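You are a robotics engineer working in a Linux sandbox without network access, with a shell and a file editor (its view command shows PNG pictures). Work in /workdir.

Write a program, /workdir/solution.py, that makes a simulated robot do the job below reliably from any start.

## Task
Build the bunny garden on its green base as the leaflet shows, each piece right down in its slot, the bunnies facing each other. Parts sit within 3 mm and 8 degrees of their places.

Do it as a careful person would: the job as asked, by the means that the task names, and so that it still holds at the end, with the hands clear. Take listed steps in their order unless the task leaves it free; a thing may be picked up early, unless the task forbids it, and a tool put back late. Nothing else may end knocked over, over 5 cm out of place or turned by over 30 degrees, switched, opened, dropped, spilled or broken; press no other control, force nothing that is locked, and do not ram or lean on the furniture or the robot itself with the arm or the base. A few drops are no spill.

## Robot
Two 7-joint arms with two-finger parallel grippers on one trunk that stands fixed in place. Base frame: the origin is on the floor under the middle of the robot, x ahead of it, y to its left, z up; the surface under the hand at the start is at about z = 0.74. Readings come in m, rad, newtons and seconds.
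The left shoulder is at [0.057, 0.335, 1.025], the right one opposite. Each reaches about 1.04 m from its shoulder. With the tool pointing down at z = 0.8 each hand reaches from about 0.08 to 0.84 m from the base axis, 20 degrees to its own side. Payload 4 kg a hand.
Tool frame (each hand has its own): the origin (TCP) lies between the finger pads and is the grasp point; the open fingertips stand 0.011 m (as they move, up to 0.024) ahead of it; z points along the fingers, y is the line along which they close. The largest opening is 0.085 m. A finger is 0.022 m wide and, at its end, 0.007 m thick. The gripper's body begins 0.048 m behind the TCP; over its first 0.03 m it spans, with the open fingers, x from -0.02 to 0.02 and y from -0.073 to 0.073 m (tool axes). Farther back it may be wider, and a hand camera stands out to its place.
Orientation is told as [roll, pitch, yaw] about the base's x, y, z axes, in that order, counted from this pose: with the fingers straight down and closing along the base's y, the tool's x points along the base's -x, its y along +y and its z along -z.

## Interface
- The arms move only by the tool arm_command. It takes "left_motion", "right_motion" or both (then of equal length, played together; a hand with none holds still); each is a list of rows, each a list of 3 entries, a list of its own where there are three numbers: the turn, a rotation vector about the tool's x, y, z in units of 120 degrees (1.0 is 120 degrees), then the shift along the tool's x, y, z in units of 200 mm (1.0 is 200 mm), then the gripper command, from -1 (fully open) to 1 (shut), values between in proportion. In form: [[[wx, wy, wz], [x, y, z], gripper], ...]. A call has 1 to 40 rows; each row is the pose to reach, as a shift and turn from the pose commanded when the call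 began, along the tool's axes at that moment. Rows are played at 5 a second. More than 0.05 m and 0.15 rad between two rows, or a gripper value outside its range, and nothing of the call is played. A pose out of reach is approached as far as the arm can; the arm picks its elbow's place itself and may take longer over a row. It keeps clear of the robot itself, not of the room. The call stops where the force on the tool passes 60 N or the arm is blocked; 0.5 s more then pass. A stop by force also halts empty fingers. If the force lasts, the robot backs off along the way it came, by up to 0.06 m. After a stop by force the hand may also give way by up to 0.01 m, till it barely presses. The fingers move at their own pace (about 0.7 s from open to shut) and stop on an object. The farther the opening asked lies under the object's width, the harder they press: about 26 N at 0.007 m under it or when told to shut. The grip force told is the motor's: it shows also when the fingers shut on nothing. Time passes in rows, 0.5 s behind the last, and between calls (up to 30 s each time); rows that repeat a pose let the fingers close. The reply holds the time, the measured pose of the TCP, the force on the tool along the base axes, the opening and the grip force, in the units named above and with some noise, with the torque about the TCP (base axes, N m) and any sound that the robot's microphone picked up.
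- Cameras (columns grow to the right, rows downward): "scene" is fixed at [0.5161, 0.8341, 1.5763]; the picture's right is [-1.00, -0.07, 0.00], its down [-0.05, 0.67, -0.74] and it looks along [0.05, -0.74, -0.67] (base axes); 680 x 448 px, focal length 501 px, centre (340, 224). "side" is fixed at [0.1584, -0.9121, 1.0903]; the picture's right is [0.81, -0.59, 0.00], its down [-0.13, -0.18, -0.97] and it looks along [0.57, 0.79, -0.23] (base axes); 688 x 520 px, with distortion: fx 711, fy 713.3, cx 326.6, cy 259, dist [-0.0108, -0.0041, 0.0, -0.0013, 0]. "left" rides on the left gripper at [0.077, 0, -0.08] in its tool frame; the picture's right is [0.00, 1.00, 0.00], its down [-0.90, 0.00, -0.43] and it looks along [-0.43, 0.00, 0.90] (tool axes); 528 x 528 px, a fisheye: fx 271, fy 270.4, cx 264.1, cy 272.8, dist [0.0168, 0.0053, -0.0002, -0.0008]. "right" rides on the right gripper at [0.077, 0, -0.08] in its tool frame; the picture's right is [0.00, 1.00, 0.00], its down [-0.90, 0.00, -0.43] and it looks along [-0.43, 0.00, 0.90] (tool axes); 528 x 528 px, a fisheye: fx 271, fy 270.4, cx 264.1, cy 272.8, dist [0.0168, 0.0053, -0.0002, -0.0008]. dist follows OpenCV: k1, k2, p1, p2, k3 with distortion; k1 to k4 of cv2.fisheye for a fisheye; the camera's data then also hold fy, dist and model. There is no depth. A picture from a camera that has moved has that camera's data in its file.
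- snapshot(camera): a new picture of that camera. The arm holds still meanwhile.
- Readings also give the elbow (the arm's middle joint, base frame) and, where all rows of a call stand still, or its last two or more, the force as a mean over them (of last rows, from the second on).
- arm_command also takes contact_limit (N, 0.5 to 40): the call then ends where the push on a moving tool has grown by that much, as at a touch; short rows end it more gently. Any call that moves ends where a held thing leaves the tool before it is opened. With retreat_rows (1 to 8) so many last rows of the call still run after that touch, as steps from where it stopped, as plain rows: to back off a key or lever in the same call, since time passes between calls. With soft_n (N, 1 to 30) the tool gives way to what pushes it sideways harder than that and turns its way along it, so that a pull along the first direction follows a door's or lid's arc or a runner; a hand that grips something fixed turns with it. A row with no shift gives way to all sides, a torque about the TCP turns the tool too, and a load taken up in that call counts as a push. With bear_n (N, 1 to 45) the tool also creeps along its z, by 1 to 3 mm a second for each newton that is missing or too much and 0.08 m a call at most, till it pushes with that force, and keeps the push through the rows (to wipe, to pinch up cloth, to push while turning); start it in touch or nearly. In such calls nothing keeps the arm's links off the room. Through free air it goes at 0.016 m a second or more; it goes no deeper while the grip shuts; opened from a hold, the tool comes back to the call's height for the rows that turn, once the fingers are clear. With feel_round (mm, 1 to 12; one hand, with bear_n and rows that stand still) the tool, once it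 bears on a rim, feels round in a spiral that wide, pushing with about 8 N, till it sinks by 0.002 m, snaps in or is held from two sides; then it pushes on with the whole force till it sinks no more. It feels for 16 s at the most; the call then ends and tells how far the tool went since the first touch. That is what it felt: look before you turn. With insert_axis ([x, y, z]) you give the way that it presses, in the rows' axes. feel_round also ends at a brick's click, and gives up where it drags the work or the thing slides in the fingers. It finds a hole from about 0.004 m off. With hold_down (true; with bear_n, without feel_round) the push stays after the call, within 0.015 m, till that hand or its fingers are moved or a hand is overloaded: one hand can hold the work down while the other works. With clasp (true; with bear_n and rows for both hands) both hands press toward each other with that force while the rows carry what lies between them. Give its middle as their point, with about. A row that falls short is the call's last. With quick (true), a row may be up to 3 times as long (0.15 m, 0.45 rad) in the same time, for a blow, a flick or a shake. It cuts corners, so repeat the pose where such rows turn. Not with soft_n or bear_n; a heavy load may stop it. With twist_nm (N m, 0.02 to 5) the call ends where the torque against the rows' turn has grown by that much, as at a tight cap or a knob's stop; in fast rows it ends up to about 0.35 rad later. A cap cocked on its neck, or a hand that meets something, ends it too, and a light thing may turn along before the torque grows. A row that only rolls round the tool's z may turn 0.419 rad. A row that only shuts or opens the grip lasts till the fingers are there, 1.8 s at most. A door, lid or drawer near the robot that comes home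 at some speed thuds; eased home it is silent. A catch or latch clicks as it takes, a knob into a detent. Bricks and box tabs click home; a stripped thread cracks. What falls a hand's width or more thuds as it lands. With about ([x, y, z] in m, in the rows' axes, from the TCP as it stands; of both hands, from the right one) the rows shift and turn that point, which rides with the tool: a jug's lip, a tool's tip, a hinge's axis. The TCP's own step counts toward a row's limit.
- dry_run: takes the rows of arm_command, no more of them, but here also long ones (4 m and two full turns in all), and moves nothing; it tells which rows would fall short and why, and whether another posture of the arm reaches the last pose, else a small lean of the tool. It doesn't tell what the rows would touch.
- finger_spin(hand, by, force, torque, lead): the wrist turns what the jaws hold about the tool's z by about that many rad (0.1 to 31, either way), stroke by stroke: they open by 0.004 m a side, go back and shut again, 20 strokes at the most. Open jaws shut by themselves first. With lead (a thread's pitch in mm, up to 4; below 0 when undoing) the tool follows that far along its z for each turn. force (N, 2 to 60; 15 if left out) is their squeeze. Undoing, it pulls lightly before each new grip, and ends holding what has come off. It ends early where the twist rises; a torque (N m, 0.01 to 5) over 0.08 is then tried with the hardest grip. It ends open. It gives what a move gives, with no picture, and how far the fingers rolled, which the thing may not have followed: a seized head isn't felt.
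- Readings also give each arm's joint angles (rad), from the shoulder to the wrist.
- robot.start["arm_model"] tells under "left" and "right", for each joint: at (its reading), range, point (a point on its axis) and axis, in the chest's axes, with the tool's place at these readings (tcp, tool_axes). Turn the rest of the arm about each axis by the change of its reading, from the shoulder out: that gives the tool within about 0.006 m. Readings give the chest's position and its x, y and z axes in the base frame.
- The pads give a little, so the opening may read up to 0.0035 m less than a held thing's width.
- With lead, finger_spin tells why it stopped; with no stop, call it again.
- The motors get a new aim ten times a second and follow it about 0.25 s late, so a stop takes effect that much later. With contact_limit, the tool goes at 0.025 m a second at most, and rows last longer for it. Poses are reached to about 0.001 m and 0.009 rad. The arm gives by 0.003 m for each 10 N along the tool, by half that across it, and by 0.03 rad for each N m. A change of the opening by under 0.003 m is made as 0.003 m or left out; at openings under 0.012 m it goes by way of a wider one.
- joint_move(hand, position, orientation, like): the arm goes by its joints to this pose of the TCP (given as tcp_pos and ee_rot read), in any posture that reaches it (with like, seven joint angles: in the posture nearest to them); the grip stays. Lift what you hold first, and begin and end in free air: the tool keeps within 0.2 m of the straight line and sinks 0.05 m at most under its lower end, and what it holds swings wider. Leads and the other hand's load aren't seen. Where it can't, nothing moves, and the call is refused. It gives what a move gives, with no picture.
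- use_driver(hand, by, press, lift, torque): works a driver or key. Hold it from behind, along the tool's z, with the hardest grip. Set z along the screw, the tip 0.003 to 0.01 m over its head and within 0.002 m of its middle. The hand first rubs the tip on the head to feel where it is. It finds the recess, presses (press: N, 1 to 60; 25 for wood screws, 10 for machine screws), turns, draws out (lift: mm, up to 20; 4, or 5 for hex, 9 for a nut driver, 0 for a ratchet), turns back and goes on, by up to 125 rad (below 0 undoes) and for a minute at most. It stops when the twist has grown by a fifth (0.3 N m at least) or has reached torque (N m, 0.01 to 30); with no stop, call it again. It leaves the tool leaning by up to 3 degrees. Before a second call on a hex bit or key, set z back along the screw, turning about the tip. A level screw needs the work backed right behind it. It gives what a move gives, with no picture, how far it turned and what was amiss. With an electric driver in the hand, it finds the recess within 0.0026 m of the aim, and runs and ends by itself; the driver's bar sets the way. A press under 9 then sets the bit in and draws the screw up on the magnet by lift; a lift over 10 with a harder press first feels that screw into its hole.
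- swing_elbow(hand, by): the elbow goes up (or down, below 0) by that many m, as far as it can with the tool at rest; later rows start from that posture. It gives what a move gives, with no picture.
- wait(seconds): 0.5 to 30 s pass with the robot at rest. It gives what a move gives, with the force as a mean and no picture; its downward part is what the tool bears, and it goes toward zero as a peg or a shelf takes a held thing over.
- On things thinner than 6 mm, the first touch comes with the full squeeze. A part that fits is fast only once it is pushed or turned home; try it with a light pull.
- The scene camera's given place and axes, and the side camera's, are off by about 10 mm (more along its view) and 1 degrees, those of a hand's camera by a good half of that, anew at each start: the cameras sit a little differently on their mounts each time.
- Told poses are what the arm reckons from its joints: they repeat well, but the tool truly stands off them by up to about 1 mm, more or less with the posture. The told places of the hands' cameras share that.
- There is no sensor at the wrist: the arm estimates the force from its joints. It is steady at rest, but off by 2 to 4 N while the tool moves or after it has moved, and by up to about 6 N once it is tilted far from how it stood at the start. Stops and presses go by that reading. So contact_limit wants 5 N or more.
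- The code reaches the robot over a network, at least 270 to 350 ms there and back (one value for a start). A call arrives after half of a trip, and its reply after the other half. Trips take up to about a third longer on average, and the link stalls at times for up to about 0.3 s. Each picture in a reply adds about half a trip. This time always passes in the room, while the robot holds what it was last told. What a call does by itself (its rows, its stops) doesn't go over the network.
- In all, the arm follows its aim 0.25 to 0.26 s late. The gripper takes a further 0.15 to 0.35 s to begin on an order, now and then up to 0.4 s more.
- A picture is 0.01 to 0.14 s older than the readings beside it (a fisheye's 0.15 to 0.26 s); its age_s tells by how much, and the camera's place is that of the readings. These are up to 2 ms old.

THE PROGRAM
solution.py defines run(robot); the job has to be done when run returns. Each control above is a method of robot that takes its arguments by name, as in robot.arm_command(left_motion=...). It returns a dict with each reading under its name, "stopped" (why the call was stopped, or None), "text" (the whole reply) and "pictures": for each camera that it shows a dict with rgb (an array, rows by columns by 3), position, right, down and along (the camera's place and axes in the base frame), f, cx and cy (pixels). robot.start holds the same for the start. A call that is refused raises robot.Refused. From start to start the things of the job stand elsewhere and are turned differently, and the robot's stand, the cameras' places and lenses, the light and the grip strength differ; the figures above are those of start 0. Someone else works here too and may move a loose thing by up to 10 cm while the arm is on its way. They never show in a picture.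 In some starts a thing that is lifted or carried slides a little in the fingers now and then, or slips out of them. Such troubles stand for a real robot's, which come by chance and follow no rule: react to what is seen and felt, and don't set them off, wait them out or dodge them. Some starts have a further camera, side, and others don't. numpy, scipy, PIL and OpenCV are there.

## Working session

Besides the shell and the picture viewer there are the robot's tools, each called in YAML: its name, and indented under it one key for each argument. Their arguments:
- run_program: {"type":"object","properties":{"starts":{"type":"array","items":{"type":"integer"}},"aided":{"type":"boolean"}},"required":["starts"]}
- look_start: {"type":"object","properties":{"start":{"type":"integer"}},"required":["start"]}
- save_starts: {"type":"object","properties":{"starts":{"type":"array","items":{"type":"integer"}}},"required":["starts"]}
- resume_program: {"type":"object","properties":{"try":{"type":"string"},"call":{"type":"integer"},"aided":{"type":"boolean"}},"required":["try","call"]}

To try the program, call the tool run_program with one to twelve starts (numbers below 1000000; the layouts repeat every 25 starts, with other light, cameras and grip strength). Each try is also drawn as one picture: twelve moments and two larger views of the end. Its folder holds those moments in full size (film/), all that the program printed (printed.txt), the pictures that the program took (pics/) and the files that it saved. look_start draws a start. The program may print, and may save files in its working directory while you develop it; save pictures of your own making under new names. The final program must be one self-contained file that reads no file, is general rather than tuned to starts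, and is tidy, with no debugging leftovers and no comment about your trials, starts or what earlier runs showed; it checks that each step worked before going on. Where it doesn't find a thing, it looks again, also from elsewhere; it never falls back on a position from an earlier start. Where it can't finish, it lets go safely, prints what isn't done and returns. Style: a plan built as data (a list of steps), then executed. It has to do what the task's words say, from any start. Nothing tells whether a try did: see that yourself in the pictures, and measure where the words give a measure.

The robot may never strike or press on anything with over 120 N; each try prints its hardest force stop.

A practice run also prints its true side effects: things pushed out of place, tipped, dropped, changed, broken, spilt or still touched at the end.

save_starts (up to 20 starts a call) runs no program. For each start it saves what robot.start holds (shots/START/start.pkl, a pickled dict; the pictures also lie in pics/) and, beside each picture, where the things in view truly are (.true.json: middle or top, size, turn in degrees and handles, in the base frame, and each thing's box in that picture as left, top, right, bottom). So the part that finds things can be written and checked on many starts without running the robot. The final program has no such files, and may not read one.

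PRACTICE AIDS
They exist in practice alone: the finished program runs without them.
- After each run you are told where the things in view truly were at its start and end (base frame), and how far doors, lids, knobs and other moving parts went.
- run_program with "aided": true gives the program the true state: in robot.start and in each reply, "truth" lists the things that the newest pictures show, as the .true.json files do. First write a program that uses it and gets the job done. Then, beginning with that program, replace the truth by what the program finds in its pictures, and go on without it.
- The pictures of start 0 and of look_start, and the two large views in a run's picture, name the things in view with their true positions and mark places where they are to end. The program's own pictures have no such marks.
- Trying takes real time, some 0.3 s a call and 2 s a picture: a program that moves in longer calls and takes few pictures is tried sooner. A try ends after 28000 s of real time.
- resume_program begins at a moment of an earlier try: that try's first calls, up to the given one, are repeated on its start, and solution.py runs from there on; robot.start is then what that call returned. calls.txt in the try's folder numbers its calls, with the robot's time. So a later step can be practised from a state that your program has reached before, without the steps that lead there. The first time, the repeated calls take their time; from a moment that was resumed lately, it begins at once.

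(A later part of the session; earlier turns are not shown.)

run_program:
  starts: [6,7,8,10,20]
  aided: true

```text
start 6: the program ran to its end; ended at 3534 s after 1567 calls; force stops 0; side effects: none; picture: runs/017_start6/film.png
truly, at the start (base frame, m): garden base middle [0.64, -0.073, 0.75], turned 172.0 degrees; picket fence middle [0.627, 0.262, 0.771], turned -94.0 degrees; picket fence middle [0.671, 0.259, 0.771], turned -94.0 degrees; picket fence middle [0.715, 0.256, 0.771], turned -94.0 degrees; picket fence middle [0.759, 0.254, 0.771], turned -94.0 degrees; hutch door wall middle [0.618, 0.128, 0.782], turned -94.0 degrees; hutch window wall middle [0.662, 0.125, 0.782], turned -94.0 degrees; hutch roof middle [0.741, -0.438, 0.771], turned -90.0 degrees; green tree half middle [0.706, 0.122, 0.799], turned -94.0 degrees; pink tree half middle [0.75, 0.12, 0.799], turned -94.0 degrees; wooden carrot middle [0.534, -0.317, 0.769], turned 145.0 degrees; wooden carrot middle [0.753, -0.319, 0.769], turned 61.0 degrees; wooden carrot middle [0.568, -0.372, 0.772], turned -93.0 degrees; wooden carrot middle [0.525, -0.377, 0.769], turned 143.0 degrees; black garden bunny middle [0.612, -0.243, 0.775], turned 128.0 degrees; beige garden bunny middle [0.712, -0.195, 0.751], turned 175.0 degrees
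truly, at the end (base frame, m): garden base middle [0.64, -0.074, 0.75], turned 171.0 degrees; picket fence middle [0.625, -0.185, 0.763], turned -46.0 degrees; picket fence middle [0.682, -0.158, 0.779], turned -10.0 degrees; picket fence middle [0.694, 0.263, 0.752], turned -122.0 degrees; picket fence middle [0.6, 0.404, 0.769], turned 60.0 degrees; hutch door wall middle [0.689, -0.084, 0.782], turned -125.0 degrees; hutch window wall middle [0.69, -0.131, 0.79], turned -9.0 degrees; hutch roof middle [0.521, 0.179, 0.767], turned 0.0 degrees; green tree half middle [0.575, -0.089, 0.807], turned -9.0 degrees; pink tree half middle [0.575, -0.089, 0.807], turned -100.0 degrees; wooden carrot middle [0.534, -0.317, 0.769], turned 145.0 degrees; wooden carrot middle [0.763, -0.274, 0.749], turned -13.0 degrees; wooden carrot middle [0.568, -0.373, 0.772], turned -93.0 degrees; wooden carrot middle [0.525, -0.377, 0.769], turned 143.0 degrees; black garden bunny middle [0.694, -0.053, 0.776], turned -9.0 degrees; beige garden bunny middle [0.612, -0.219, 0.751], turned 82.0 degrees

start 7: the program ran to its end; ended at 2485 s after 1134 calls; force stops 0; side effects: none; picture: runs/017_start7/film.png
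truly, at the start (base frame, m): garden base middle [0.629, 0.022, 0.75], turned -2.0 degrees; picket fence middle [0.603, 0.385, 0.771], turned -96.0 degrees; picket fence middle [0.647, 0.381, 0.771], turned -96.0 degrees; picket fence middle [0.69, 0.376, 0.771], turned -96.0 degrees; picket fence middle [0.734, 0.372, 0.771], turned -96.0 degrees; hutch door wall middle [0.589, 0.252, 0.782], turned -96.0 degrees; hutch window wall middle [0.633, 0.248, 0.782], turned -96.0 degrees; hutch roof middle [0.677, -0.294, 0.776], turned -93.0 degrees; green tree half middle [0.677, 0.243, 0.799], turned -96.0 degrees; pink tree half middle [0.721, 0.238, 0.799], turned -96.0 degrees; wooden carrot middle [0.577, -0.117, 0.769], turned 47.0 degrees; wooden carrot middle [0.518, -0.128, 0.769], turned -86.0 degrees; wooden carrot middle [0.685, -0.367, 0.769], turned -110.0 degrees; wooden carrot middle [0.508, -0.191, 0.769], turned 60.0 degrees; black garden bunny middle [0.612, -0.167, 0.775], turned -96.0 degrees; beige garden bunny middle [0.682, -0.139, 0.775], turned 68.0 degrees
truly, at the end (base frame, m): garden base middle [0.629, 0.021, 0.75], turned -3.0 degrees; picket fence middle [0.578, 0.099, 0.779], turned -3.0 degrees; picket fence middle [0.688, 0.094, 0.779], turned -3.0 degrees; picket fence middle [0.513, 0.038, 0.779], turned -93.0 degrees; picket fence middle [0.746, 0.027, 0.779], turned 87.0 degrees; hutch door wall middle [0.572, 0.026, 0.79], turned -3.0 degrees; hutch window wall middle [0.593, 0.145, 0.743], turned 48.0 degrees; hutch roof middle [0.649, -0.449, 0.767], turned -120.0 degrees; green tree half middle [0.693, 0.044, 0.807], turned -3.0 degrees; pink tree half middle [0.701, 0.272, 0.791], turned -92.0 degrees; wooden carrot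 middle [0.635, -0.044, 0.78], turned -23.0 degrees; wooden carrot middle [0.602, -0.042, 0.78], turned -78.0 degrees; wooden carrot middle [0.568, -0.04, 0.78], turned -64.0 degrees; wooden carrot middle [0.536, -0.038, 0.78], turned 17.0 degrees; black garden bunny middle [0.578, -0.006, 0.776], turned 177.0 degrees; beige garden bunny middle [0.694, -0.037, 0.776], turned -3.0 degrees

start 8: the program ran to its end; ended at 2998 s after 1196 calls; force stops 0; side effects: gd carrot2 on the floor; picture: runs/017_start8/film.png
truly, at the start (base frame, m): garden base middle [0.64, -0.026, 0.75], turned -32.0 degrees; picket fence middle [0.606, 0.322, 0.771], turned -93.0 degrees; picket fence middle [0.65, 0.319, 0.771], turned -93.0 degrees; picket fence middle [0.694, 0.316, 0.771], turned -93.0 degrees; picket fence middle [0.738, 0.314, 0.771], turned -93.0 degrees; hutch door wall middle [0.598, 0.188, 0.782], turned -93.0 degrees; hutch window wall middle [0.642, 0.185, 0.782], turned -93.0 degrees; hutch roof middle [0.707, -0.341, 0.771], turned -9.0 degrees; green tree half middle [0.685, 0.182, 0.799], turned -93.0 degrees; pink tree half middle [0.729, 0.18, 0.799], turned -93.0 degrees; wooden carrot middle [0.524, -0.295, 0.769], turned -112.0 degrees; wooden carrot middle [0.526, -0.222, 0.769], turned -151.0 degrees; wooden carrot middle [0.577, -0.415, 0.769], turned 13.0 degrees; wooden carrot middle [0.517, -0.361, 0.769], turned 114.0 degrees; black garden bunny middle [0.548, -0.13, 0.751], turned 7.0 degrees; beige garden bunny middle [0.704, -0.237, 0.775], turned -44.0 degrees
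truly, at the end (base frame, m): garden base middle [0.641, -0.024, 0.75], turned -32.0 degrees; picket fence middle [0.635, 0.07, 0.779], turned -32.0 degrees; picket fence middle [0.636, 0.155, 0.752], turned -76.0 degrees; picket fence middle [0.728, 0.011, 0.779], turned -32.0 degrees; picket fence middle [0.55, 0.047, 0.779], turned -122.0 degrees; hutch door wall middle [0.593, 0.008, 0.79], turned -32.0 degrees; hutch window wall middle [0.618, 0.047, 0.79], turned 148.0 degrees; hutch roof middle [0.606, 0.028, 0.822], turned -32.0 degrees; green tree half middle [0.708, -0.035, 0.807], turned -32.0 degrees; pink tree half middle [0.708, -0.036, 0.807], turned -122.0 degrees; wooden carrot middle [0.524, -0.295, 0.769], turned -112.0 degrees; wooden carrot middle [0.482, 0.078, 0.009], turned 98.0 degrees; wooden carrot middle [0.581, -0.016, 0.766], turned 7.0 degrees; wooden carrot middle [0.531, -0.031, 0.78], turned 149.0 degrees; black garden bunny middle [0.709, -0.168, 0.769], turned -144.0 degrees; beige garden bunny middle [0.671, -0.106, 0.776], turned -32.0 degrees

start 10: the program ran to its end; ended at 2640 s after 1225 calls; force stops 0; side effects: gd egg on the floor; picture: runs/017_start10/film.png
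truly, at the start (base frame, m): garden base middle [0.63, 0.129, 0.75], turned -167.0 degrees; picket fence middle [0.561, 0.453, 0.771], turned -90.0 degrees; picket fence middle [0.605, 0.453, 0.771], turned -90.0 degrees; picket fence middle [0.649, 0.453, 0.771], turned -90.0 degrees; picket fence middle [0.693, 0.453, 0.771], turned -90.0 degrees; hutch door wall middle [0.561, 0.319, 0.782], turned -90.0 degrees; hutch window wall middle [0.605, 0.319, 0.782], turned -90.0 degrees; hutch roof middle [0.739, -0.255, 0.771], turned -51.0 degrees; green tree half middle [0.649, 0.318, 0.799], turned -90.0 degrees; pink tree half middle [0.693, 0.318, 0.799], turned -90.0 degrees; wooden carrot middle [0.669, -0.044, 0.769], turned 136.0 degrees; wooden carrot middle [0.766, -0.064, 0.769], turned -72.0 degrees; wooden carrot middle [0.558, -0.202, 0.769], turned 102.0 degrees; wooden carrot middle [0.585, -0.292, 0.769], turned -83.0 degrees; black garden bunny middle [0.65, -0.14, 0.775], turned 86.0 degrees; beige garden bunny middle [0.709, -0.161, 0.775], turned -91.0 degrees
truly, at the end (base frame, m): garden base middle [0.63, 0.13, 0.75], turned -167.0 degrees; picket fence middle [0.7, 0.068, 0.779], turned 13.0 degrees; picket fence middle [0.519, 0.093, 0.779], turned -77.0 degrees; picket fence middle [0.593, 0.043, 0.779], turned 13.0 degrees; picket fence middle [0.745, 0.144, 0.779], turned -77.0 degrees; hutch door wall middle [0.686, 0.141, 0.79], turned 13.0 degrees; hutch window wall middle [0.697, 0.096, 0.79], turned -167.0 degrees; hutch roof middle [0.692, 0.119, 0.822], turned 13.0 degrees; green tree half middle [0.575, 0.091, 0.807], turned -167.0 degrees; pink tree half middle [0.575, 0.091, 0.807], turned -77.0 degrees; wooden carrot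 middle [0.606, 0.19, 0.78], turned 47.0 degrees; wooden carrot middle [0.703, 0.213, 0.78], turned -130.0 degrees; wooden carrot middle [0.671, 0.205, 0.78], turned 134.0 degrees; wooden carrot middle [0.638, 0.198, 0.78], turned -6.0 degrees; black garden bunny middle [0.697, -0.199, 0.76], turned 64.0 degrees; beige garden bunny middle [0.552, 0.167, 0.776], turned -167.0 degrees

start 20: the program ran to its end; ended at 2836 s after 1343 calls; force stops 0; side effects: gd carrot1 on the floor; gd egg on the floor; picture: runs/017_start20/film.png
truly, at the start (base frame, m): garden base middle [0.678, -0.061, 0.75], turned 155.0 degrees; picket fence middle [0.665, 0.284, 0.771], turned -92.0 degrees; picket fence middle [0.709, 0.282, 0.771], turned -92.0 degrees; picket fence middle [0.753, 0.281, 0.771], turned -92.0 degrees; picket fence middle [0.797, 0.279, 0.771], turned -92.0 degrees; hutch door wall middle [0.66, 0.15, 0.782], turned -92.0 degrees; hutch window wall middle [0.704, 0.149, 0.782], turned -92.0 degrees; hutch roof middle [0.773, -0.355, 0.776], turned -50.0 degrees; green tree half middle [0.748, 0.147, 0.799], turned -92.0 degrees; pink tree half middle [0.792, 0.145, 0.799], turned -92.0 degrees; wooden carrot middle [0.589, -0.294, 0.769], turned -49.0 degrees; wooden carrot middle [0.626, -0.304, 0.772], turned -93.0 degrees; wooden carrot middle [0.58, -0.339, 0.769], turned 54.0 degrees; wooden carrot middle [0.708, -0.458, 0.769], turned 52.0 degrees; black garden bunny middle [0.621, -0.232, 0.775], turned -32.0 degrees; beige garden bunny middle [0.734, -0.241, 0.775], turned 30.0 degrees
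truly, at the end (base frame, m): garden base middle [0.644, -0.059, 0.75], turned 156.0 degrees; picket fence middle [0.563, -0.106, 0.779], turned 156.0 degrees; picket fence middle [0.663, -0.151, 0.779], turned -24.0 degrees; picket fence middle [0.744, -0.117, 0.779], turned -114.0 degrees; picket fence middle [0.535, -0.031, 0.763], turned -100.0 degrees; hutch door wall middle [0.695, -0.084, 0.79], turned 156.0 degrees; hutch window wall middle [0.677, -0.126, 0.79], turned -24.0 degrees; hutch roof middle [0.686, -0.105, 0.822], turned -24.0 degrees; green tree half middle [0.577, -0.057, 0.807], turned -24.0 degrees; pink tree half middle [0.576, -0.057, 0.807], turned -114.0 degrees; wooden carrot middle [0.71, 0.036, 0.009], turned -89.0 degrees; wooden carrot middle [0.722, -0.024, 0.78], turned -126.0 degrees; wooden carrot middle [0.692, -0.01, 0.78], turned -84.0 degrees; wooden carrot middle [0.752, -0.037, 0.78], turned 51.0 degrees; black garden bunny middle [0.701, -0.053, 0.776], turned -23.0 degrees; beige garden bunny middle [0.593, 0.002, 0.772], turned 171.0 degrees
```

```bash
cd /workdir && ls && wc -l src/*.py && cat build.sh && ls dev
```

```text
build.sh
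dev
pics
runs
shots
solution.py
src
start0
summ.py
view
   101 src/1_geometry.py
   256 src/2_shapes.py
   257 src/3_vision.py
   386 src/4_scene.py
   629 src/5_planner.py
   141 src/6_arms.py
   555 src/7_job.py
  2325 total
#!/bin/bash
# build.sh [final | experiment file]
cd /workdir
if [ "$1" = final ]; then cat src/[0-9]*.py | grep -v '# DEV$' > solution.py; else cat src/[0-9]*.py dev/tail.py $1 > solution.py; fi
python3 -c "import ast;ast.parse(open('solution.py').read())" && wc -l solution.py
ba.py
bstat.py
bun.py
cal1.pkl
cols.py
ed.py
env.py
exp1.py
fitbun.py
lg.sh
lib0.py
lib1.py
m.py
p1.py
p2.py
rect.py
seg.sh
show.py
sum.sh
t1.py
t2.py
t3.py
t4.py
t5.py
t6.py
t7.py
t8.py
t_doubt.py
t_hand.py
t_placed.py
tail.py
x_bunny.py
x_drop.py
```

```bash
cd /workdir && cat src/7_job.py
```

```text
# ---------------------------------------------------------------- the job

@dataclass(eq=False)
class Step:
    """A piece to be set into its seat, a pose in the frame of the base; with no seat it is to be set aside."""
    name: str
    kind: str
    seat: np.ndarray


def seat(x, y, yaw=0, height=0):
    return flat_pose(x * MM, y * MM, BASE_HEIGHT - SLOT_DEPTH + height * MM, yaw * DEG)


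def make_plan():
    """The steps of the leaflet in their order."""
    steps = [Step('door wall', 'door', seat(-58, 1)), Step('window wall', 'window', seat(-58, 47)),
             Step('roof', 'roof', seat(-58, 24, height=80)),
             Step('green tree', 'green tree', seat(62, 25)), Step('pink tree', 'pink tree', seat(62, 25, 90)),
             Step('egg', 'egg', seat(6, 21)),
             Step('black bunny', 'black bunny', seat(-50, -30, 180)), Step('beige bunny', 'beige bunny', seat(68, -55))]
    fences = {'back left': (-55, 75), 'back right': (55, 75), 'left': (-116, 11, 90), 'right': (116, 11, 90)}
    steps += [Step(f'{where} fence', 'fence', seat(*place)) for where, place in fences.items()]
    return steps + [Step(f'carrot {k + 1}', 'carrot', seat(x, -65)) for k, x in enumerate((-90, -57, -24, 9))]


# TCP, heading, lean and roll of the left hand's views; the right hand's are their mirror image.
SURVEY = [((0.62, 0.44, 0.96), 0, 15, 0), ((0.54, 0.27, 0.96), 0, 22, 0), ((0.64, 0.17, 0.96), -15, 15, 60),
          ((0.62, 0.06, 0.92), -30, 12, 90), ((0.57, -0.02, 0.92), -30, 15, 0), ((0.60, 0.02, 0.92), -30, 12, -90),
          ((0.62, 0.27, 0.97), 0, 15, -70)]
SURVEY_SHIFTS = [(0, 0, 0), (0.03, 0.08, -0.01), (-0.07, -0.05, 0.03)]
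# Shift toward the camera's side, lean and roll of the views around a point.
AROUND = [(0.05, 10, -85), (0.04, 8, 0), (-0.17, 18, 0), (0.05, 10, 85)]
# Offsets (mm, in the piece's frame) that are tried in turn when a piece lands on the rim of its slot.
NUDGES = np.vstack([np.zeros((2, 2)), circle(0, 0, 0.9, 4)[[0, 2, 1, 3]], circle(0, 0, 1.7, 8)[[0, 4, 2, 6, 1, 5, 3, 7]]])
MOST_MOVES, MOST_LOOKS, MOST_SURVEYS = 10, 50, 9


def error_from(seat_pose, piece):
    """How far a piece is off a seat, and by what angle, taking its symmetry into account."""
    relative = inverse(seat_pose) @ piece.pose
    yaw = yaw_of(relative)
    like = yaw if piece.kind in ROUND else 0 if piece.kind in BUNNIES else np.pi * round(yaw / np.pi)
    return apart(flat_pose(0, 0, 0, like), relative)


class Builder:
    """Carries out the steps with both arms."""

    def __init__(self, robot, plan):
        self.plan, self.arms = plan, {side: Arm(robot, side) for side in SIDES}
        self.scene = Scene([(step.kind, step.seat) for step in plan])
        self.arm, self.surveys, self.calibrated = self.arms['right'], 0, set()
        self.step, self.moves, self.bad_grip = None, Counter(), False
        self.unsure, self.focus, self.trusted = True, None, []
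        self.base_origin = self.base_approved = None

    @property
    def helper(self):
        return self.arms[OTHER_SIDE[self.arm.side]]

    def use(self, side):
        """Takes the other arm out of the way."""
        for arm in self.arms.values():
            if arm.side != side:
                arm.park()
        self.arm = self.arms[side]
        return self.arm

    # ------------------------------------------------------------ looking

    def survey(self):
        """Looks over the whole table with both hands, each time from other places."""
        shots, shift = [], SURVEY_SHIFTS[self.surveys % len(SURVEY_SHIFTS)]
        self.surveys += 1
        for side, sign in SIDES.items():
            arm, own = self.use(side), []
            for position, heading, lean, roll in SURVEY:
                view = leaning_tool(np.add(position, shift) * (1, sign, 1), sign * heading * DEG, lean * DEG, sign * roll * DEG)
                arm.travel(view, None if arm.load else OPEN)
                own.append(arm.look())
            mount = None if side in self.calibrated else calibrate(own)
            if mount is not None:
                arm.mount = mount
                self.calibrated.add(side)
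                log('mount', side, np.round(mount[:3, 3] / MM, 1), np.round(spin_of(mount[:3, :3]) * 1000, 1))  # DEV
            shots += own if side in self.calibrated else []
        if shots:
            self.scene.update(shots)
        log_scene(self)  # DEV

    def look_around(self, point):
        """Looks at a point from four sides."""
        side = self.arm.side if self.arm.load or point[1] * SIDES[self.arm.side] > -0.08 else 'left' if point[1] > 0 else 'right'
        arm, shots, way = self.use(side), [], point - shoulder_of(side)
        for offset, lean, roll in AROUND[::1 if wrist_angles(side, arm.aim)[1] < 0 else -1]:
            view = leaning_tool(np.r_[point[:2], TRAVEL_Z + 0.02], np.arctan2(way[1], way[0]), lean * DEG, roll * DEG)
            view = shifted(view, offset * view[:3, 0] * (X + Y))
            view[0, 3] = np.clip(view[0, 3], 0.58 if arm.load else 0.5, 0.72)
            arm.travel(view, None if arm.load else OPEN)
            shots.append(arm.look())
        self.scene.update(shots)
        log_scene(self)  # DEV

    def take_stock(self):
        """Looks again where something went wrong, and farther afield while anything is lacking."""
        if self.focus is not None:
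            self.look_around(self.focus)
        self.focus = None
        for _ in SURVEY_SHIFTS[:MOST_SURVEYS - self.surveys]:
            if len(self.calibrated) < 2 or any(self.scene.lacking(kind) for kind in COUNTS if kind not in FIXTURES[1:]):
                self.survey()
        if len(self.calibrated) < 2 or not self.scene.one('base'):
            raise Mishap('the base cannot be made out')
        self.unsure = False

    def question(self, things):
        """Has these things looked at anew, unless that was just done."""
        things = [thing for thing in things if thing not in self.trusted]
        if things:
            self.focus, self.trusted = things[0].middle, self.trusted + things
            raise Doubt(f'the {things[0].kind} is not where it was')

    def checked_look(self):
        """A picture that shows everything where it is thought to be."""
        shot = self.arm.look()
        self.question(self.scene.doubted(shot, self.arm.held))
        return shot

    # ------------------------------------------------------------ planning

    def seated(self, step, within=3.2 * MM, turned_by=6 * DEG):
        """The piece that sits in a step's seat as it should."""
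        base = self.scene.one('base')
        for piece in self.scene.all(step.kind) if base else ():
            distance, angle = error_from(base.pose @ step.seat, piece)
            if distance < within and angle < turned_by:
                return piece
        return None

    def undone(self):
        return [step for step in self.plan if not self.seated(step)]

    def on_base(self, kind):
        return [piece for piece in self.scene.all(kind) if support_height(piece.middle[None], self.scene.all('base'))[0] > TABLE_Z]

    def next_step(self):
        """The first step that isn't done, unless a piece that rides on its piece has to come off first."""
        step = self.undone()[0]
        rider = next((kind for kind, lower in RIDES_ON.items() if step.kind in lower and self.on_base(kind)), None)
        return Step(f'taking the {rider} off', rider, None) if rider else step

    def candidates(self, step):
        """The pieces that a step may take; one that is astray on the base goes first."""
        if step.seat is None:
            return self.on_base(step.kind)
        free = [piece for piece in self.scene.all(step.kind) if all(self.seated(other) is not piece for other in self.plan)]
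        return [piece for piece in self.on_base(step.kind) if piece in free] or free

    def destinations(self, step, piece):
        """Lists of goals for a piece, from its seat to ever longer detours."""
        kind, others = step.kind, [thing for thing in self.scene.things if thing is not piece]
        if step.seat is None:
            yield [(rest, 0) for rest in resting_places(kind, others, self.scene.area)]
            return
        goals = seat_goals(kind, self.scene.one('base').pose @ step.seat)
        yield goals
        upright = by_way_of(kind, resting_places(kind, others, self.scene.area), goals, others)
        yield upright
        lying = kind not in FLAT and tilt_of(piece.pose) > 30 * DEG
        yield by_way_of(kind, resting_places(kind, others, self.scene.area, piece.pose[:3, :3]), goals + upright, others) if lying else []

    def relay(self, step, piece):
        """The planner for passing a piece from hand to hand; at worst it goes to any place where it can stand."""
        others = [thing for thing in self.scene.things if thing is not piece]
        goals = [*chain(*self.destinations(step, piece)), *((rest, 2 * EASY) for rest in resting_places(step.kind, others, self.scene.area))]
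        spots = free_spots(others, self.scene.area, 3)
        if not goals or not spots:
            raise Mishap(f'there is no room for the {step.kind}')
        return Relay(step.kind, goals, others, spots)

    def choose_transfer(self, step):
        """The next move of a piece for a step, and the goals that it is made for."""
        best, limit, pieces = None, HOPELESS, self.candidates(step)
        for lists in zip(*[self.destinations(step, piece) for piece in pieces]):
            for piece, goals in zip(pieces, lists):
                transfer = plan_transfer(piece, goals, self.scene.things, limit)
                if transfer:
                    best, limit = (transfer, goals), transfer.cost - 0.2
            if limit < EASY:
                break
        for piece in pieces:
            transfer = None if best else self.relay(step, piece).pick(piece)
            best = (transfer, []) if transfer else best
        if best is None:
            self.focus = pieces[0].middle if pieces else None
            raise Mishap(f'no way was found to take the {step.kind}' if pieces else f'no {step.kind} was found')
        return best

    def choose_drop(self, step, goals):
        """Where and how the hand is to leave its piece; None if the other hand has to take it."""
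        arm = self.arm
        for options in () if by_edges(step.kind, arm.grasp) else chain([goals], self.destinations(step, *arm.held)):
            drop = plan_drop(arm.side, arm.grasp, step.kind, options, self.scene.things)
            if drop:
                return drop
        return None

    # ------------------------------------------------------------ moving pieces

    def close_in(self, arm, transfer, prior, hiders=()):
        """From just outside a thing: looks at it once more, moves in and grips it."""
        piece, pick, outside = transfer.piece, transfer.pick, arm.tool
        fit = refine(piece, [arm.look()], [*self.scene.things, *hiders], prior)
        shift = Thing(piece.kind, fit.pose).middle - piece.middle
        turn = spin_of(fit.pose[:3, :3] @ piece.pose[:3, :3].T)
        log('   seen', round(fit.support, 2), int(fit.length), np.round(shift / MM, 1), np.round(turn / DEG, 1), versus(piece.kind, fit.pose))  # DEV
        self.question([piece] if fit.support < GONE and fit.length > 60 and not hiders else [])
        if np.linalg.norm(shift) > 5 * MM or np.linalg.norm(turn) > 10 * DEG:
            raise Mishap(f'the {piece.kind} is not where it was')
        if not hiders:
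            shift, turn = shift * (X + Y), turn * Z if tilt_of(piece.pose) < 4 * DEG or by_edges(piece.kind, transfer.grasp) else turn
        tool = shifted(turned(pick.tool, turn, piece.middle), shift - by_edges(piece.kind, transfer.grasp) * 0.8 * MM * Z)
        arm.line(shifted(tool, 0.7 * STAND_OFF * pick.away))
        arm.line(tool, 0.003, contact_limit=TOUCH)
        missed = apart(arm.tool, tool)[0] > 3 * MM
        if not missed:
            arm.grip(SHUT)
            missed = not -4 * MM < arm.gap - transfer.grasp.width < 2.5 * MM
        log('   grip', round(arm.gap / MM, 1), np.round((arm.tool - tool)[:3, 3] / MM, 1))  # DEV
        if missed:
            arm.grip(pick.opening)
            arm.line(outside, 0.008)
            raise Mishap(f'the fingers did not get hold of the {piece.kind}')

    def take_hold(self, transfer):
        arm, piece, pick = self.use(transfer.side), transfer.piece, transfer.pick
        log('PICK', piece.kind, describe(transfer))  # DEV
        self.focus = piece.middle
        outside = within_reach(arm.side, shifted(pick.tool, STAND_OFF * pick.away))
        arm.travel(outside, pick.opening)
        self.checked_look()
        arm.lower(outside)
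        standing = belief((1.5, 1.5, 0.5), (1, 1, 1 if piece.kind in FLAT else 4))
        self.close_in(arm, transfer, standing if tilt_of(piece.pose) < 4 * DEG else belief((2, 2, 0.5), (2, 2, 4)))

    def pick(self, transfer):
        self.take_hold(transfer)
        arm, piece, pick = self.arm, transfer.piece, transfer.pick
        self.scene.things.remove(piece)
        arm.load, arm.width, self.scene.held = Thing(piece.kind, inverse(pick.tool) @ pick.place), transfer.grasp.width, piece.kind
        in_slot = piece.kind in FLAT and tilt_of(pick.place) < 15 * DEG
        arm.line(shifted(arm.tool, 0.02 * (pick.place[:3, 2] if in_slot else Z)), 0.006)
        arm.rise()

    def hand_over(self, step):
        """Has the other hand take the piece in the air, with a grasp that can set it down."""
        giver, taker, held = self.arm, self.helper, self.arm.grasp
        meeting = self.relay(step, *giver.held).meeting(giver.side, held)
        if not meeting:
            raise Mishap(f'no way was found to set the {step.kind} down')
        _, place, grasp = meeting
        log('HANDOVER', np.round(place[:3, 3], 3), np.round(grasp.tool[:3, 3] / MM), np.round((place @ held.tool)[:3, 2], 2), np.round((place @ grasp.tool)[:3, 2], 2), np.round(wrist_angles(giver.side, place @ held.tool), 1), np.round(wrist_angles(taker.side, place @ grasp.tool), 1))  # DEV
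        taker.park()
        giver.travel(place @ held.tool)
        self.see_load([giver.look()])
        if self.has_slid(held):
            return
        piece, = giver.held
        tool = piece.pose @ grasp.tool
        pick = Contact(piece.pose, tool, grasp.width + 2 * HANDOVER_MARGIN, -tool[:3, 2], 0)
        try:
            taker.travel(shifted(tool, 3 * STAND_OFF * pick.away), pick.opening)
            taker.lower(shifted(tool, STAND_OFF * pick.away))
            self.close_in(taker, Transfer(taker.side, piece, grasp, pick), belief(1.5, 2), [giver.look().hand])
        except Mishap:
            taker.line(shifted(taker.tool, 2 * STAND_OFF * pick.away))
            raise
        taker.load, taker.width, giver.load, self.arm = Thing(step.kind, inverse(grasp.tool)), grasp.width, None, taker
        giver.grip(held.width + 2 * HANDOVER_MARGIN)
        giver.line(giver.tool @ pose(-2 * STAND_OFF * Z))
        giver.park()

    def place_base(self):
        """Slides the base a little if a seat is out of reach, and tells whether it lay well already."""
        base, scene = self.scene.one('base'), self.scene
        if self.base_origin is None:
            self.base_origin = base.pose
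        elif np.all(np.array(apart(base.pose, self.base_approved)) < (8 * MM, 4 * DEG)):
            return True
        haul = ease_base(base, self.base_origin, scene.seats, [self.plan.index(step) for step in self.undone()], scene.things)
        self.base_approved = haul.drop.place if haul else base.pose
        if haul:
            self.take_hold(haul)
            self.arm.line(self.arm.tool @ inverse(haul.pick.tool) @ haul.drop.tool, 0.004, contact_limit=2 * GUARD)
            scene.move_board(base, self.arm.tool @ inverse(haul.grasp.tool))
            self.arm.grip(haul.drop.opening)
            self.arm.rise()
            self.unsure = True
        return not haul

    def call_helper(self, tool, held):
        """Brings the free hand to where it sees a piece that the other holds with this pose of its tool."""
        arm, helper = self.arm, self.helper
        helper.park()
        gripper = Thing('hand', held.pose @ arm.grasp.tool, hand_shape(round(arm.width / MM)))
        view = viewpoint(helper.side, helper.aim, arm.side, [tool, arm.tool], held, gripper, self.scene.things, helper.can_travel)
        log('   view', view is not None and (np.round(view[:3, 3] - held.middle, 2), np.round(wrist_angles(helper.side, view), 1), round(np.arccos(-view[2, 2]) / DEG)))  # DEV
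        if view is not None:
            with suppress(Mishap):
                helper.travel(view, OPEN)

    def both_looks(self, board):
        """A picture from each hand, set right by the board."""
        arm, shots = self.arm, [self.arm.look(), self.helper.look()]
        if board and not self.scene.align(board, shots, [shots[0].hand] + arm.held):
            raise Doubt(f'the {board.kind} is not where it was')
        return shots

    def see_load(self, shots):
        """The held piece's pose in the tool frame; the arm notes how it has slid."""
        arm = self.arm
        fit = fit_in_hand(arm.load, shots, self.scene.things)
        log('   held', round(fit.support, 2), int(fit.length), in_hand(arm, shots[0], fit), versus(arm.load.kind, fit.pose))  # DEV
        if fit.support < GONE / 2 and fit.length > 150:
            raise Mishap(f'the {arm.load.kind} does not lie in the fingers as it should')
        if fit.support < GONE:
            return arm.load.pose
        seen = inverse(shots[0].tool) @ fit.pose
        change = seen @ inverse(arm.load.pose)
        slid = pose(change[:3, 3] * (X + Z), spin(spin_of(change[:3, :3]) * Y)) @ arm.load.pose
        arm.load.pose = seen if arm.load.kind in ROUND else slid
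        return seen

    def has_slid(self, grasp):
        return np.any(np.array(apart(grasp.tool, self.arm.grasp.tool)) > (4 * MM, 5 * DEG))

    def guide_offset(self, kind, shots, hiders):
        """How far the tops of the pieces on which this kind rides stand off their places."""
        offsets = []
        for guide in self.scene.all(*RIDES_ON[kind]):
            slot, fit = self.scene.slot_under(guide), fit_in_slot(guide, shots, self.scene.things + hiders)
            log('   guide', guide.kind, round(fit.support, 2), int(fit.length), slot is not None and np.round((inverse(slot) @ fit.pose)[:3, 3] / MM, 1), round(tilt_of(fit.pose) / DEG, 1))  # DEV
            if slot is None or fit.length > 100 and (fit.support < GONE or apart(slot, fit.pose)[1] > 6 * DEG):
                raise Mishap(f'the {guide.kind} does not stand as it should')
            offsets.append((fit.pose - slot)[:3] @ (0, 0, 1.7 * guide.shape.middle[2], 1) * (X + Y))
        return np.mean(offsets, axis=0)

    def insert(self, place, board, grasp):
        """Lowers the piece through each gate over a slot, lined up by sight; false if it needs a new plan."""
        arm, kind = self.arm, self.arm.load.kind
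        slot, corners = inverse(board.pose) @ place, SHAPES[kind].corners
        gates = GATES[kind] if board.kind == 'base' else (HOLE_DEPTH,)
        foot = np.array([(0, y, 0) for y in (-0.02, 0.02)]) if kind == 'roof' else corners[corners[:, 2] < 2 * MM]
        tries = dict.fromkeys(gates, 0)
        while max(tries.values()) < len(NUDGES):
            shots = self.both_looks(board)
            load, place = self.see_load(shots), board.pose @ slot
            held, up = Thing(kind, shots[0].tool @ load), place[:3, 2]
            heights = carry(inverse(place) @ held.pose, foot)[:, 2] - foot[:, 2]
            tool = place @ inverse(load)
            rise = fingers_rise(tool, arm.width, self.scene.things)
            log('   at', np.round((inverse(place) @ held.pose)[:3, 3] / MM, 1), np.round(spin_of(place[:3, :3].T @ held.pose[:3, :3]) / DEG, 1), 'h %.1f..%.1f rise %.1f' % (heights.min() / MM, heights.max() / MM, rise / MM))  # DEV
            if heights.max() < min(rise + 3 * MM, gates[-1] - 1.2 * MM):
                return True
            if self.has_slid(grasp):
                return False
            gate = next((gate for gate in gates if heights.max() > gate - 3 * MM), gates[-1])
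            if kind == 'roof' or gate > SLOT_DEPTH:
                tool = shifted(tool, self.guide_offset(kind, shots, [held, shots[0].hand]))
            tool = arm.tool @ inverse(shots[0].tool) @ shifted(tool, place[:3, :2] @ NUDGES[tries[gate]] * MM)
            tries[gate] += 1
            if heights.min() < gate + 2 * MM:
                arm.line(shifted(arm.tool, (gate + 4 * MM - heights.min()) * up), 0.004)
            arm.settle(shifted(tool, (gate + 3 * MM) * up), carry(load, foot))
            end = next((lower + 8 * MM for lower in gates if lower < gate), max(rise - 1.3 * MM, 0))
            if arm.line(shifted(tool, max(gate - 10 * MM, end) * up), 0.0013, contact_limit=TOUCH) and end < gate - 10 * MM:
                arm.line(shifted(tool, end * up), 0.003, contact_limit=TOUCH)
        raise Mishap(f'the {kind} does not go into its slot')

    def set_down(self, place, grasp):
        """Lowers the piece onto a level top; false if it needs a new plan."""
        arm = self.arm
        self.see_load(self.both_looks(None))
        if self.has_slid(grasp):
            return False
        tool = place @ arm.grasp.tool
        tool = shifted(tool, fingers_rise(tool, arm.width, self.scene.things) * Z)
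        arm.line(shifted(tool, 5 * MM * Z), 0.006)
        arm.line(tool, 0.0013, contact_limit=TOUCH)
        return True

    def bring(self, drop, board):
        """Carries the piece to its place and lowers it; false if it needs a new plan."""
        arm, kind, grasp = self.arm, self.arm.load.kind, self.arm.grasp
        arm.rise()
        self.helper.park()
        arm.travel(drop.tool)
        self.focus = Thing(kind, drop.place).middle
        self.see_load([self.checked_look()])
        if self.has_slid(grasp):
            return False
        hover = (GATES[kind][0] if board and board.kind == 'base' else SLOT_DEPTH) + 14 * MM
        tool = within_reach(arm.side, shifted(drop.place @ arm.grasp.tool, hover * drop.place[:3, 2]))
        self.call_helper(tool, Thing(kind, shifted(drop.place, hover / 2 * Z)))
        arm.lower(tool)
        return self.insert(drop.place, board, grasp) if board else self.set_down(drop.place, grasp)

    def press_down(self, piece, place, sides):
        """Presses a bunny, which the fingers can't lower all the way, down into its pocket."""
        others = [thing for thing in self.scene.things if thing is not piece]
        press = plan_press(place, others, {side: self.arms[side].aim for side in sides})
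        if press:
            side, tool = press
            arm = self.arm if len(sides) == 1 else self.use(side)
            outside = within_reach(side, shifted(tool, 1.3 * STAND_OFF * Z))
            arm.travel(outside, PRESS_GAP + 8 * MM)
            arm.lower(outside)
            if arm.line(shifted(tool, 12 * MM * Z), 0.004, contact_limit=TOUCH):
                arm.grip(PRESS_GAP)
                arm.line(shifted(tool, -MM * Z), 0.0013, contact_limit=GUARD)
                log('   PRESS', np.round((inverse(place) @ arm.tool - inverse(place) @ tool)[:3, 3] / MM, 1), round(tilt_of(tool) / DEG), round(arm.gap / MM, 1))  # DEV
                arm.line(shifted(arm.tool, 3 * MM * Z))
                arm.grip(PRESS_GAP + 8 * MM)
            arm.line(outside, 0.008)
            arm.rise()

    def let_go(self, drop, board):
        """Opens the fingers, draws back and checks that the piece stays as it was put."""
        arm, scene = self.arm, self.scene
        piece, = arm.held
        piece.pose = scene.slot_under(piece, 0.02) if board else drop.place
        scene.things.append(piece)
        arm.load = scene.held = None
        arm.grip(drop.opening)
        arm.line(shifted(arm.tool, STAND_OFF * drop.away), 0.007)
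        arm.rise()
        if board and piece.kind in BUNNIES:
            log('   loose', versus(piece.kind, arm.look() and piece.pose))  # DEV
            self.press_down(piece, piece.pose, [arm.side])
        shots = self.both_looks(board)
        others = [thing for thing in scene.things if thing is not piece] + [shots[0].hand]
        fit = fit_placed(piece, shots, others) if board else best_fit(piece.kind, [piece.pose], shots, others)
        distance, angle = apart(fit.pose, piece.pose)
        log('   placed', round(fit.support, 2), int(fit.length), np.round((fit.pose - piece.pose)[:3, 3] / MM, 1), round(angle / DEG, 1), versus(piece.kind, fit.pose))  # DEV
        self.helper.park()
        if fit.support < FOUND or board and (distance > 2.5 * MM or angle > 4.5 * DEG):
            raise Mishap(f'the {piece.kind} may not stand as it should')
        piece.pose, self.focus = fit.pose, None

    def put(self, step, goals):
        for _ in range(6):
            drop, board = self.choose_drop(step, goals), None
            if drop is None:
                self.hand_over(step)
                continue
            log('DROP', step.name, describe(drop))  # DEV
            if self.scene.slot_under(Thing(step.kind, drop.place)) is not None:
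                board = min(self.scene.all('base', 'rack'), key=lambda board: apart(board.pose, drop.place)[0])
            if self.bring(drop, board):
                return self.let_go(drop, board)
        raise Mishap(f'the {step.kind} keeps sliding in the fingers')

    def press_again(self, step):
        """Presses a bunny that is caught in its pocket, every other time, and tells whether it did."""
        piece = step.kind in BUNNIES and step.seat is not None and self.seated(step, 8 * MM, 18 * DEG)
        if not piece or self.moves[step.name] % 2:
            return False
        self.unsure, self.focus = True, piece.middle
        self.press_down(piece, self.scene.one('base').pose @ step.seat, SIDES)
        return True

    def advance(self, step):
        """Brings a step's piece one move nearer to its seat; the last piece is followed by a look at the whole."""
        goals = []
        if not self.arm.load:
            if not self.place_base() or self.press_again(step):
                return
            transfer, goals = self.choose_transfer(step)
            self.pick(transfer)
        self.put(step, goals)
        self.trusted = []
        if not self.undone():
            self.unsure, self.focus = True, self.scene.one('base').middle

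    def lay_down(self):
        """Leaves the piece in the hand on a free spot, upright if it may be, and has it looked for there."""
        arm, scene, kind = self.arm, self.scene, self.arm.load.kind
        rests = [(rest, 0) for rest in resting_places(kind, scene.things, scene.area, np.eye(3))]
        drop = None if by_edges(kind, arm.grasp) else plan_drop(arm.side, arm.grasp, kind, rests, scene.things)
        spots = free_spots(scene.things, scene.area, 4) or [np.r_[arm.tool[:2, 3], TABLE_Z]]
        tools = [leaning_tool(spot, 0, 0) for spot in spots]
        tools = [shifted(tool, (tool[2, 3] + MM - lowest_point(tool, arm.load)) * Z) for tool in tools]
        tool = drop.tool if drop else min(tools, key=partial(strain, arm.side))
        arm.rise()
        self.helper.park()
        arm.travel(tool)
        if arm.line(shifted(tool, 8 * MM * Z), 0.004, contact_limit=TOUCH):
            arm.line(tool, 0.0013, contact_limit=TOUCH)
        arm.load = scene.held = None
        self.unsure, self.focus = True, tool[:3, 3]
        arm.grip(min(arm.width + 16 * MM, OPEN))
        arm.line(shifted(arm.tool, STAND_OFF * (drop.away if drop else Z)), 0.007)

    # ------------------------------------------------------------ the whole job

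    def attempt(self, name, action):
        """Runs an action; after a mishap the table has to be looked at anew, mostly with empty hands."""
        self.moves[name] += 1
        try:
            action()
        except Mishap as mishap:
            print(f'{name}: {mishap}')
            log('MISHAP', name, mishap)  # DEV
            self.unsure, self.bad_grip = True, not isinstance(mishap, Doubt)
            if self.scene.held and not self.arm.load:
                self.focus, self.scene.held = self.arm.tool[:3, 3], None

    def next_action(self):
        """The name of what is to be done now, how, and how often it may be tried."""
        if self.arm.load and self.unsure and self.bad_grip:
            return 'laying a piece down', self.lay_down, MOST_LOOKS
        if self.unsure:
            return 'looking', self.take_stock, MOST_LOOKS
        if not self.arm.load:
            self.step = self.next_step()
        return self.step.name, partial(self.advance, self.step), MOST_MOVES

    def build(self):
        """Works through the steps, and goes back to any that came undone."""
        for arm in [*self.arms.values()] * 2:
            if apart(arm.aim, arm.home)[0] > 0.02:
                self.attempt('getting ready', arm.unwind)
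        while self.unsure or self.arm.load or self.undone():
            name, action, most = self.next_action()
            if self.moves[name] >= most:
                break
            self.attempt(name, action)

    def finish(self):
        if self.arm.load:
            self.attempt('letting go', self.lay_down)
        for arm in self.arms.values():
            self.attempt('clearing the hands', arm.park)


def run(robot):
    start_log(robot)  # DEV
    builder = Builder(robot, make_plan())
    builder.build()
    builder.finish()
    left = builder.undone()
    print('Not done: ' + ', '.join(step.name for step in left) if left else 'The bunny garden is built.')
```

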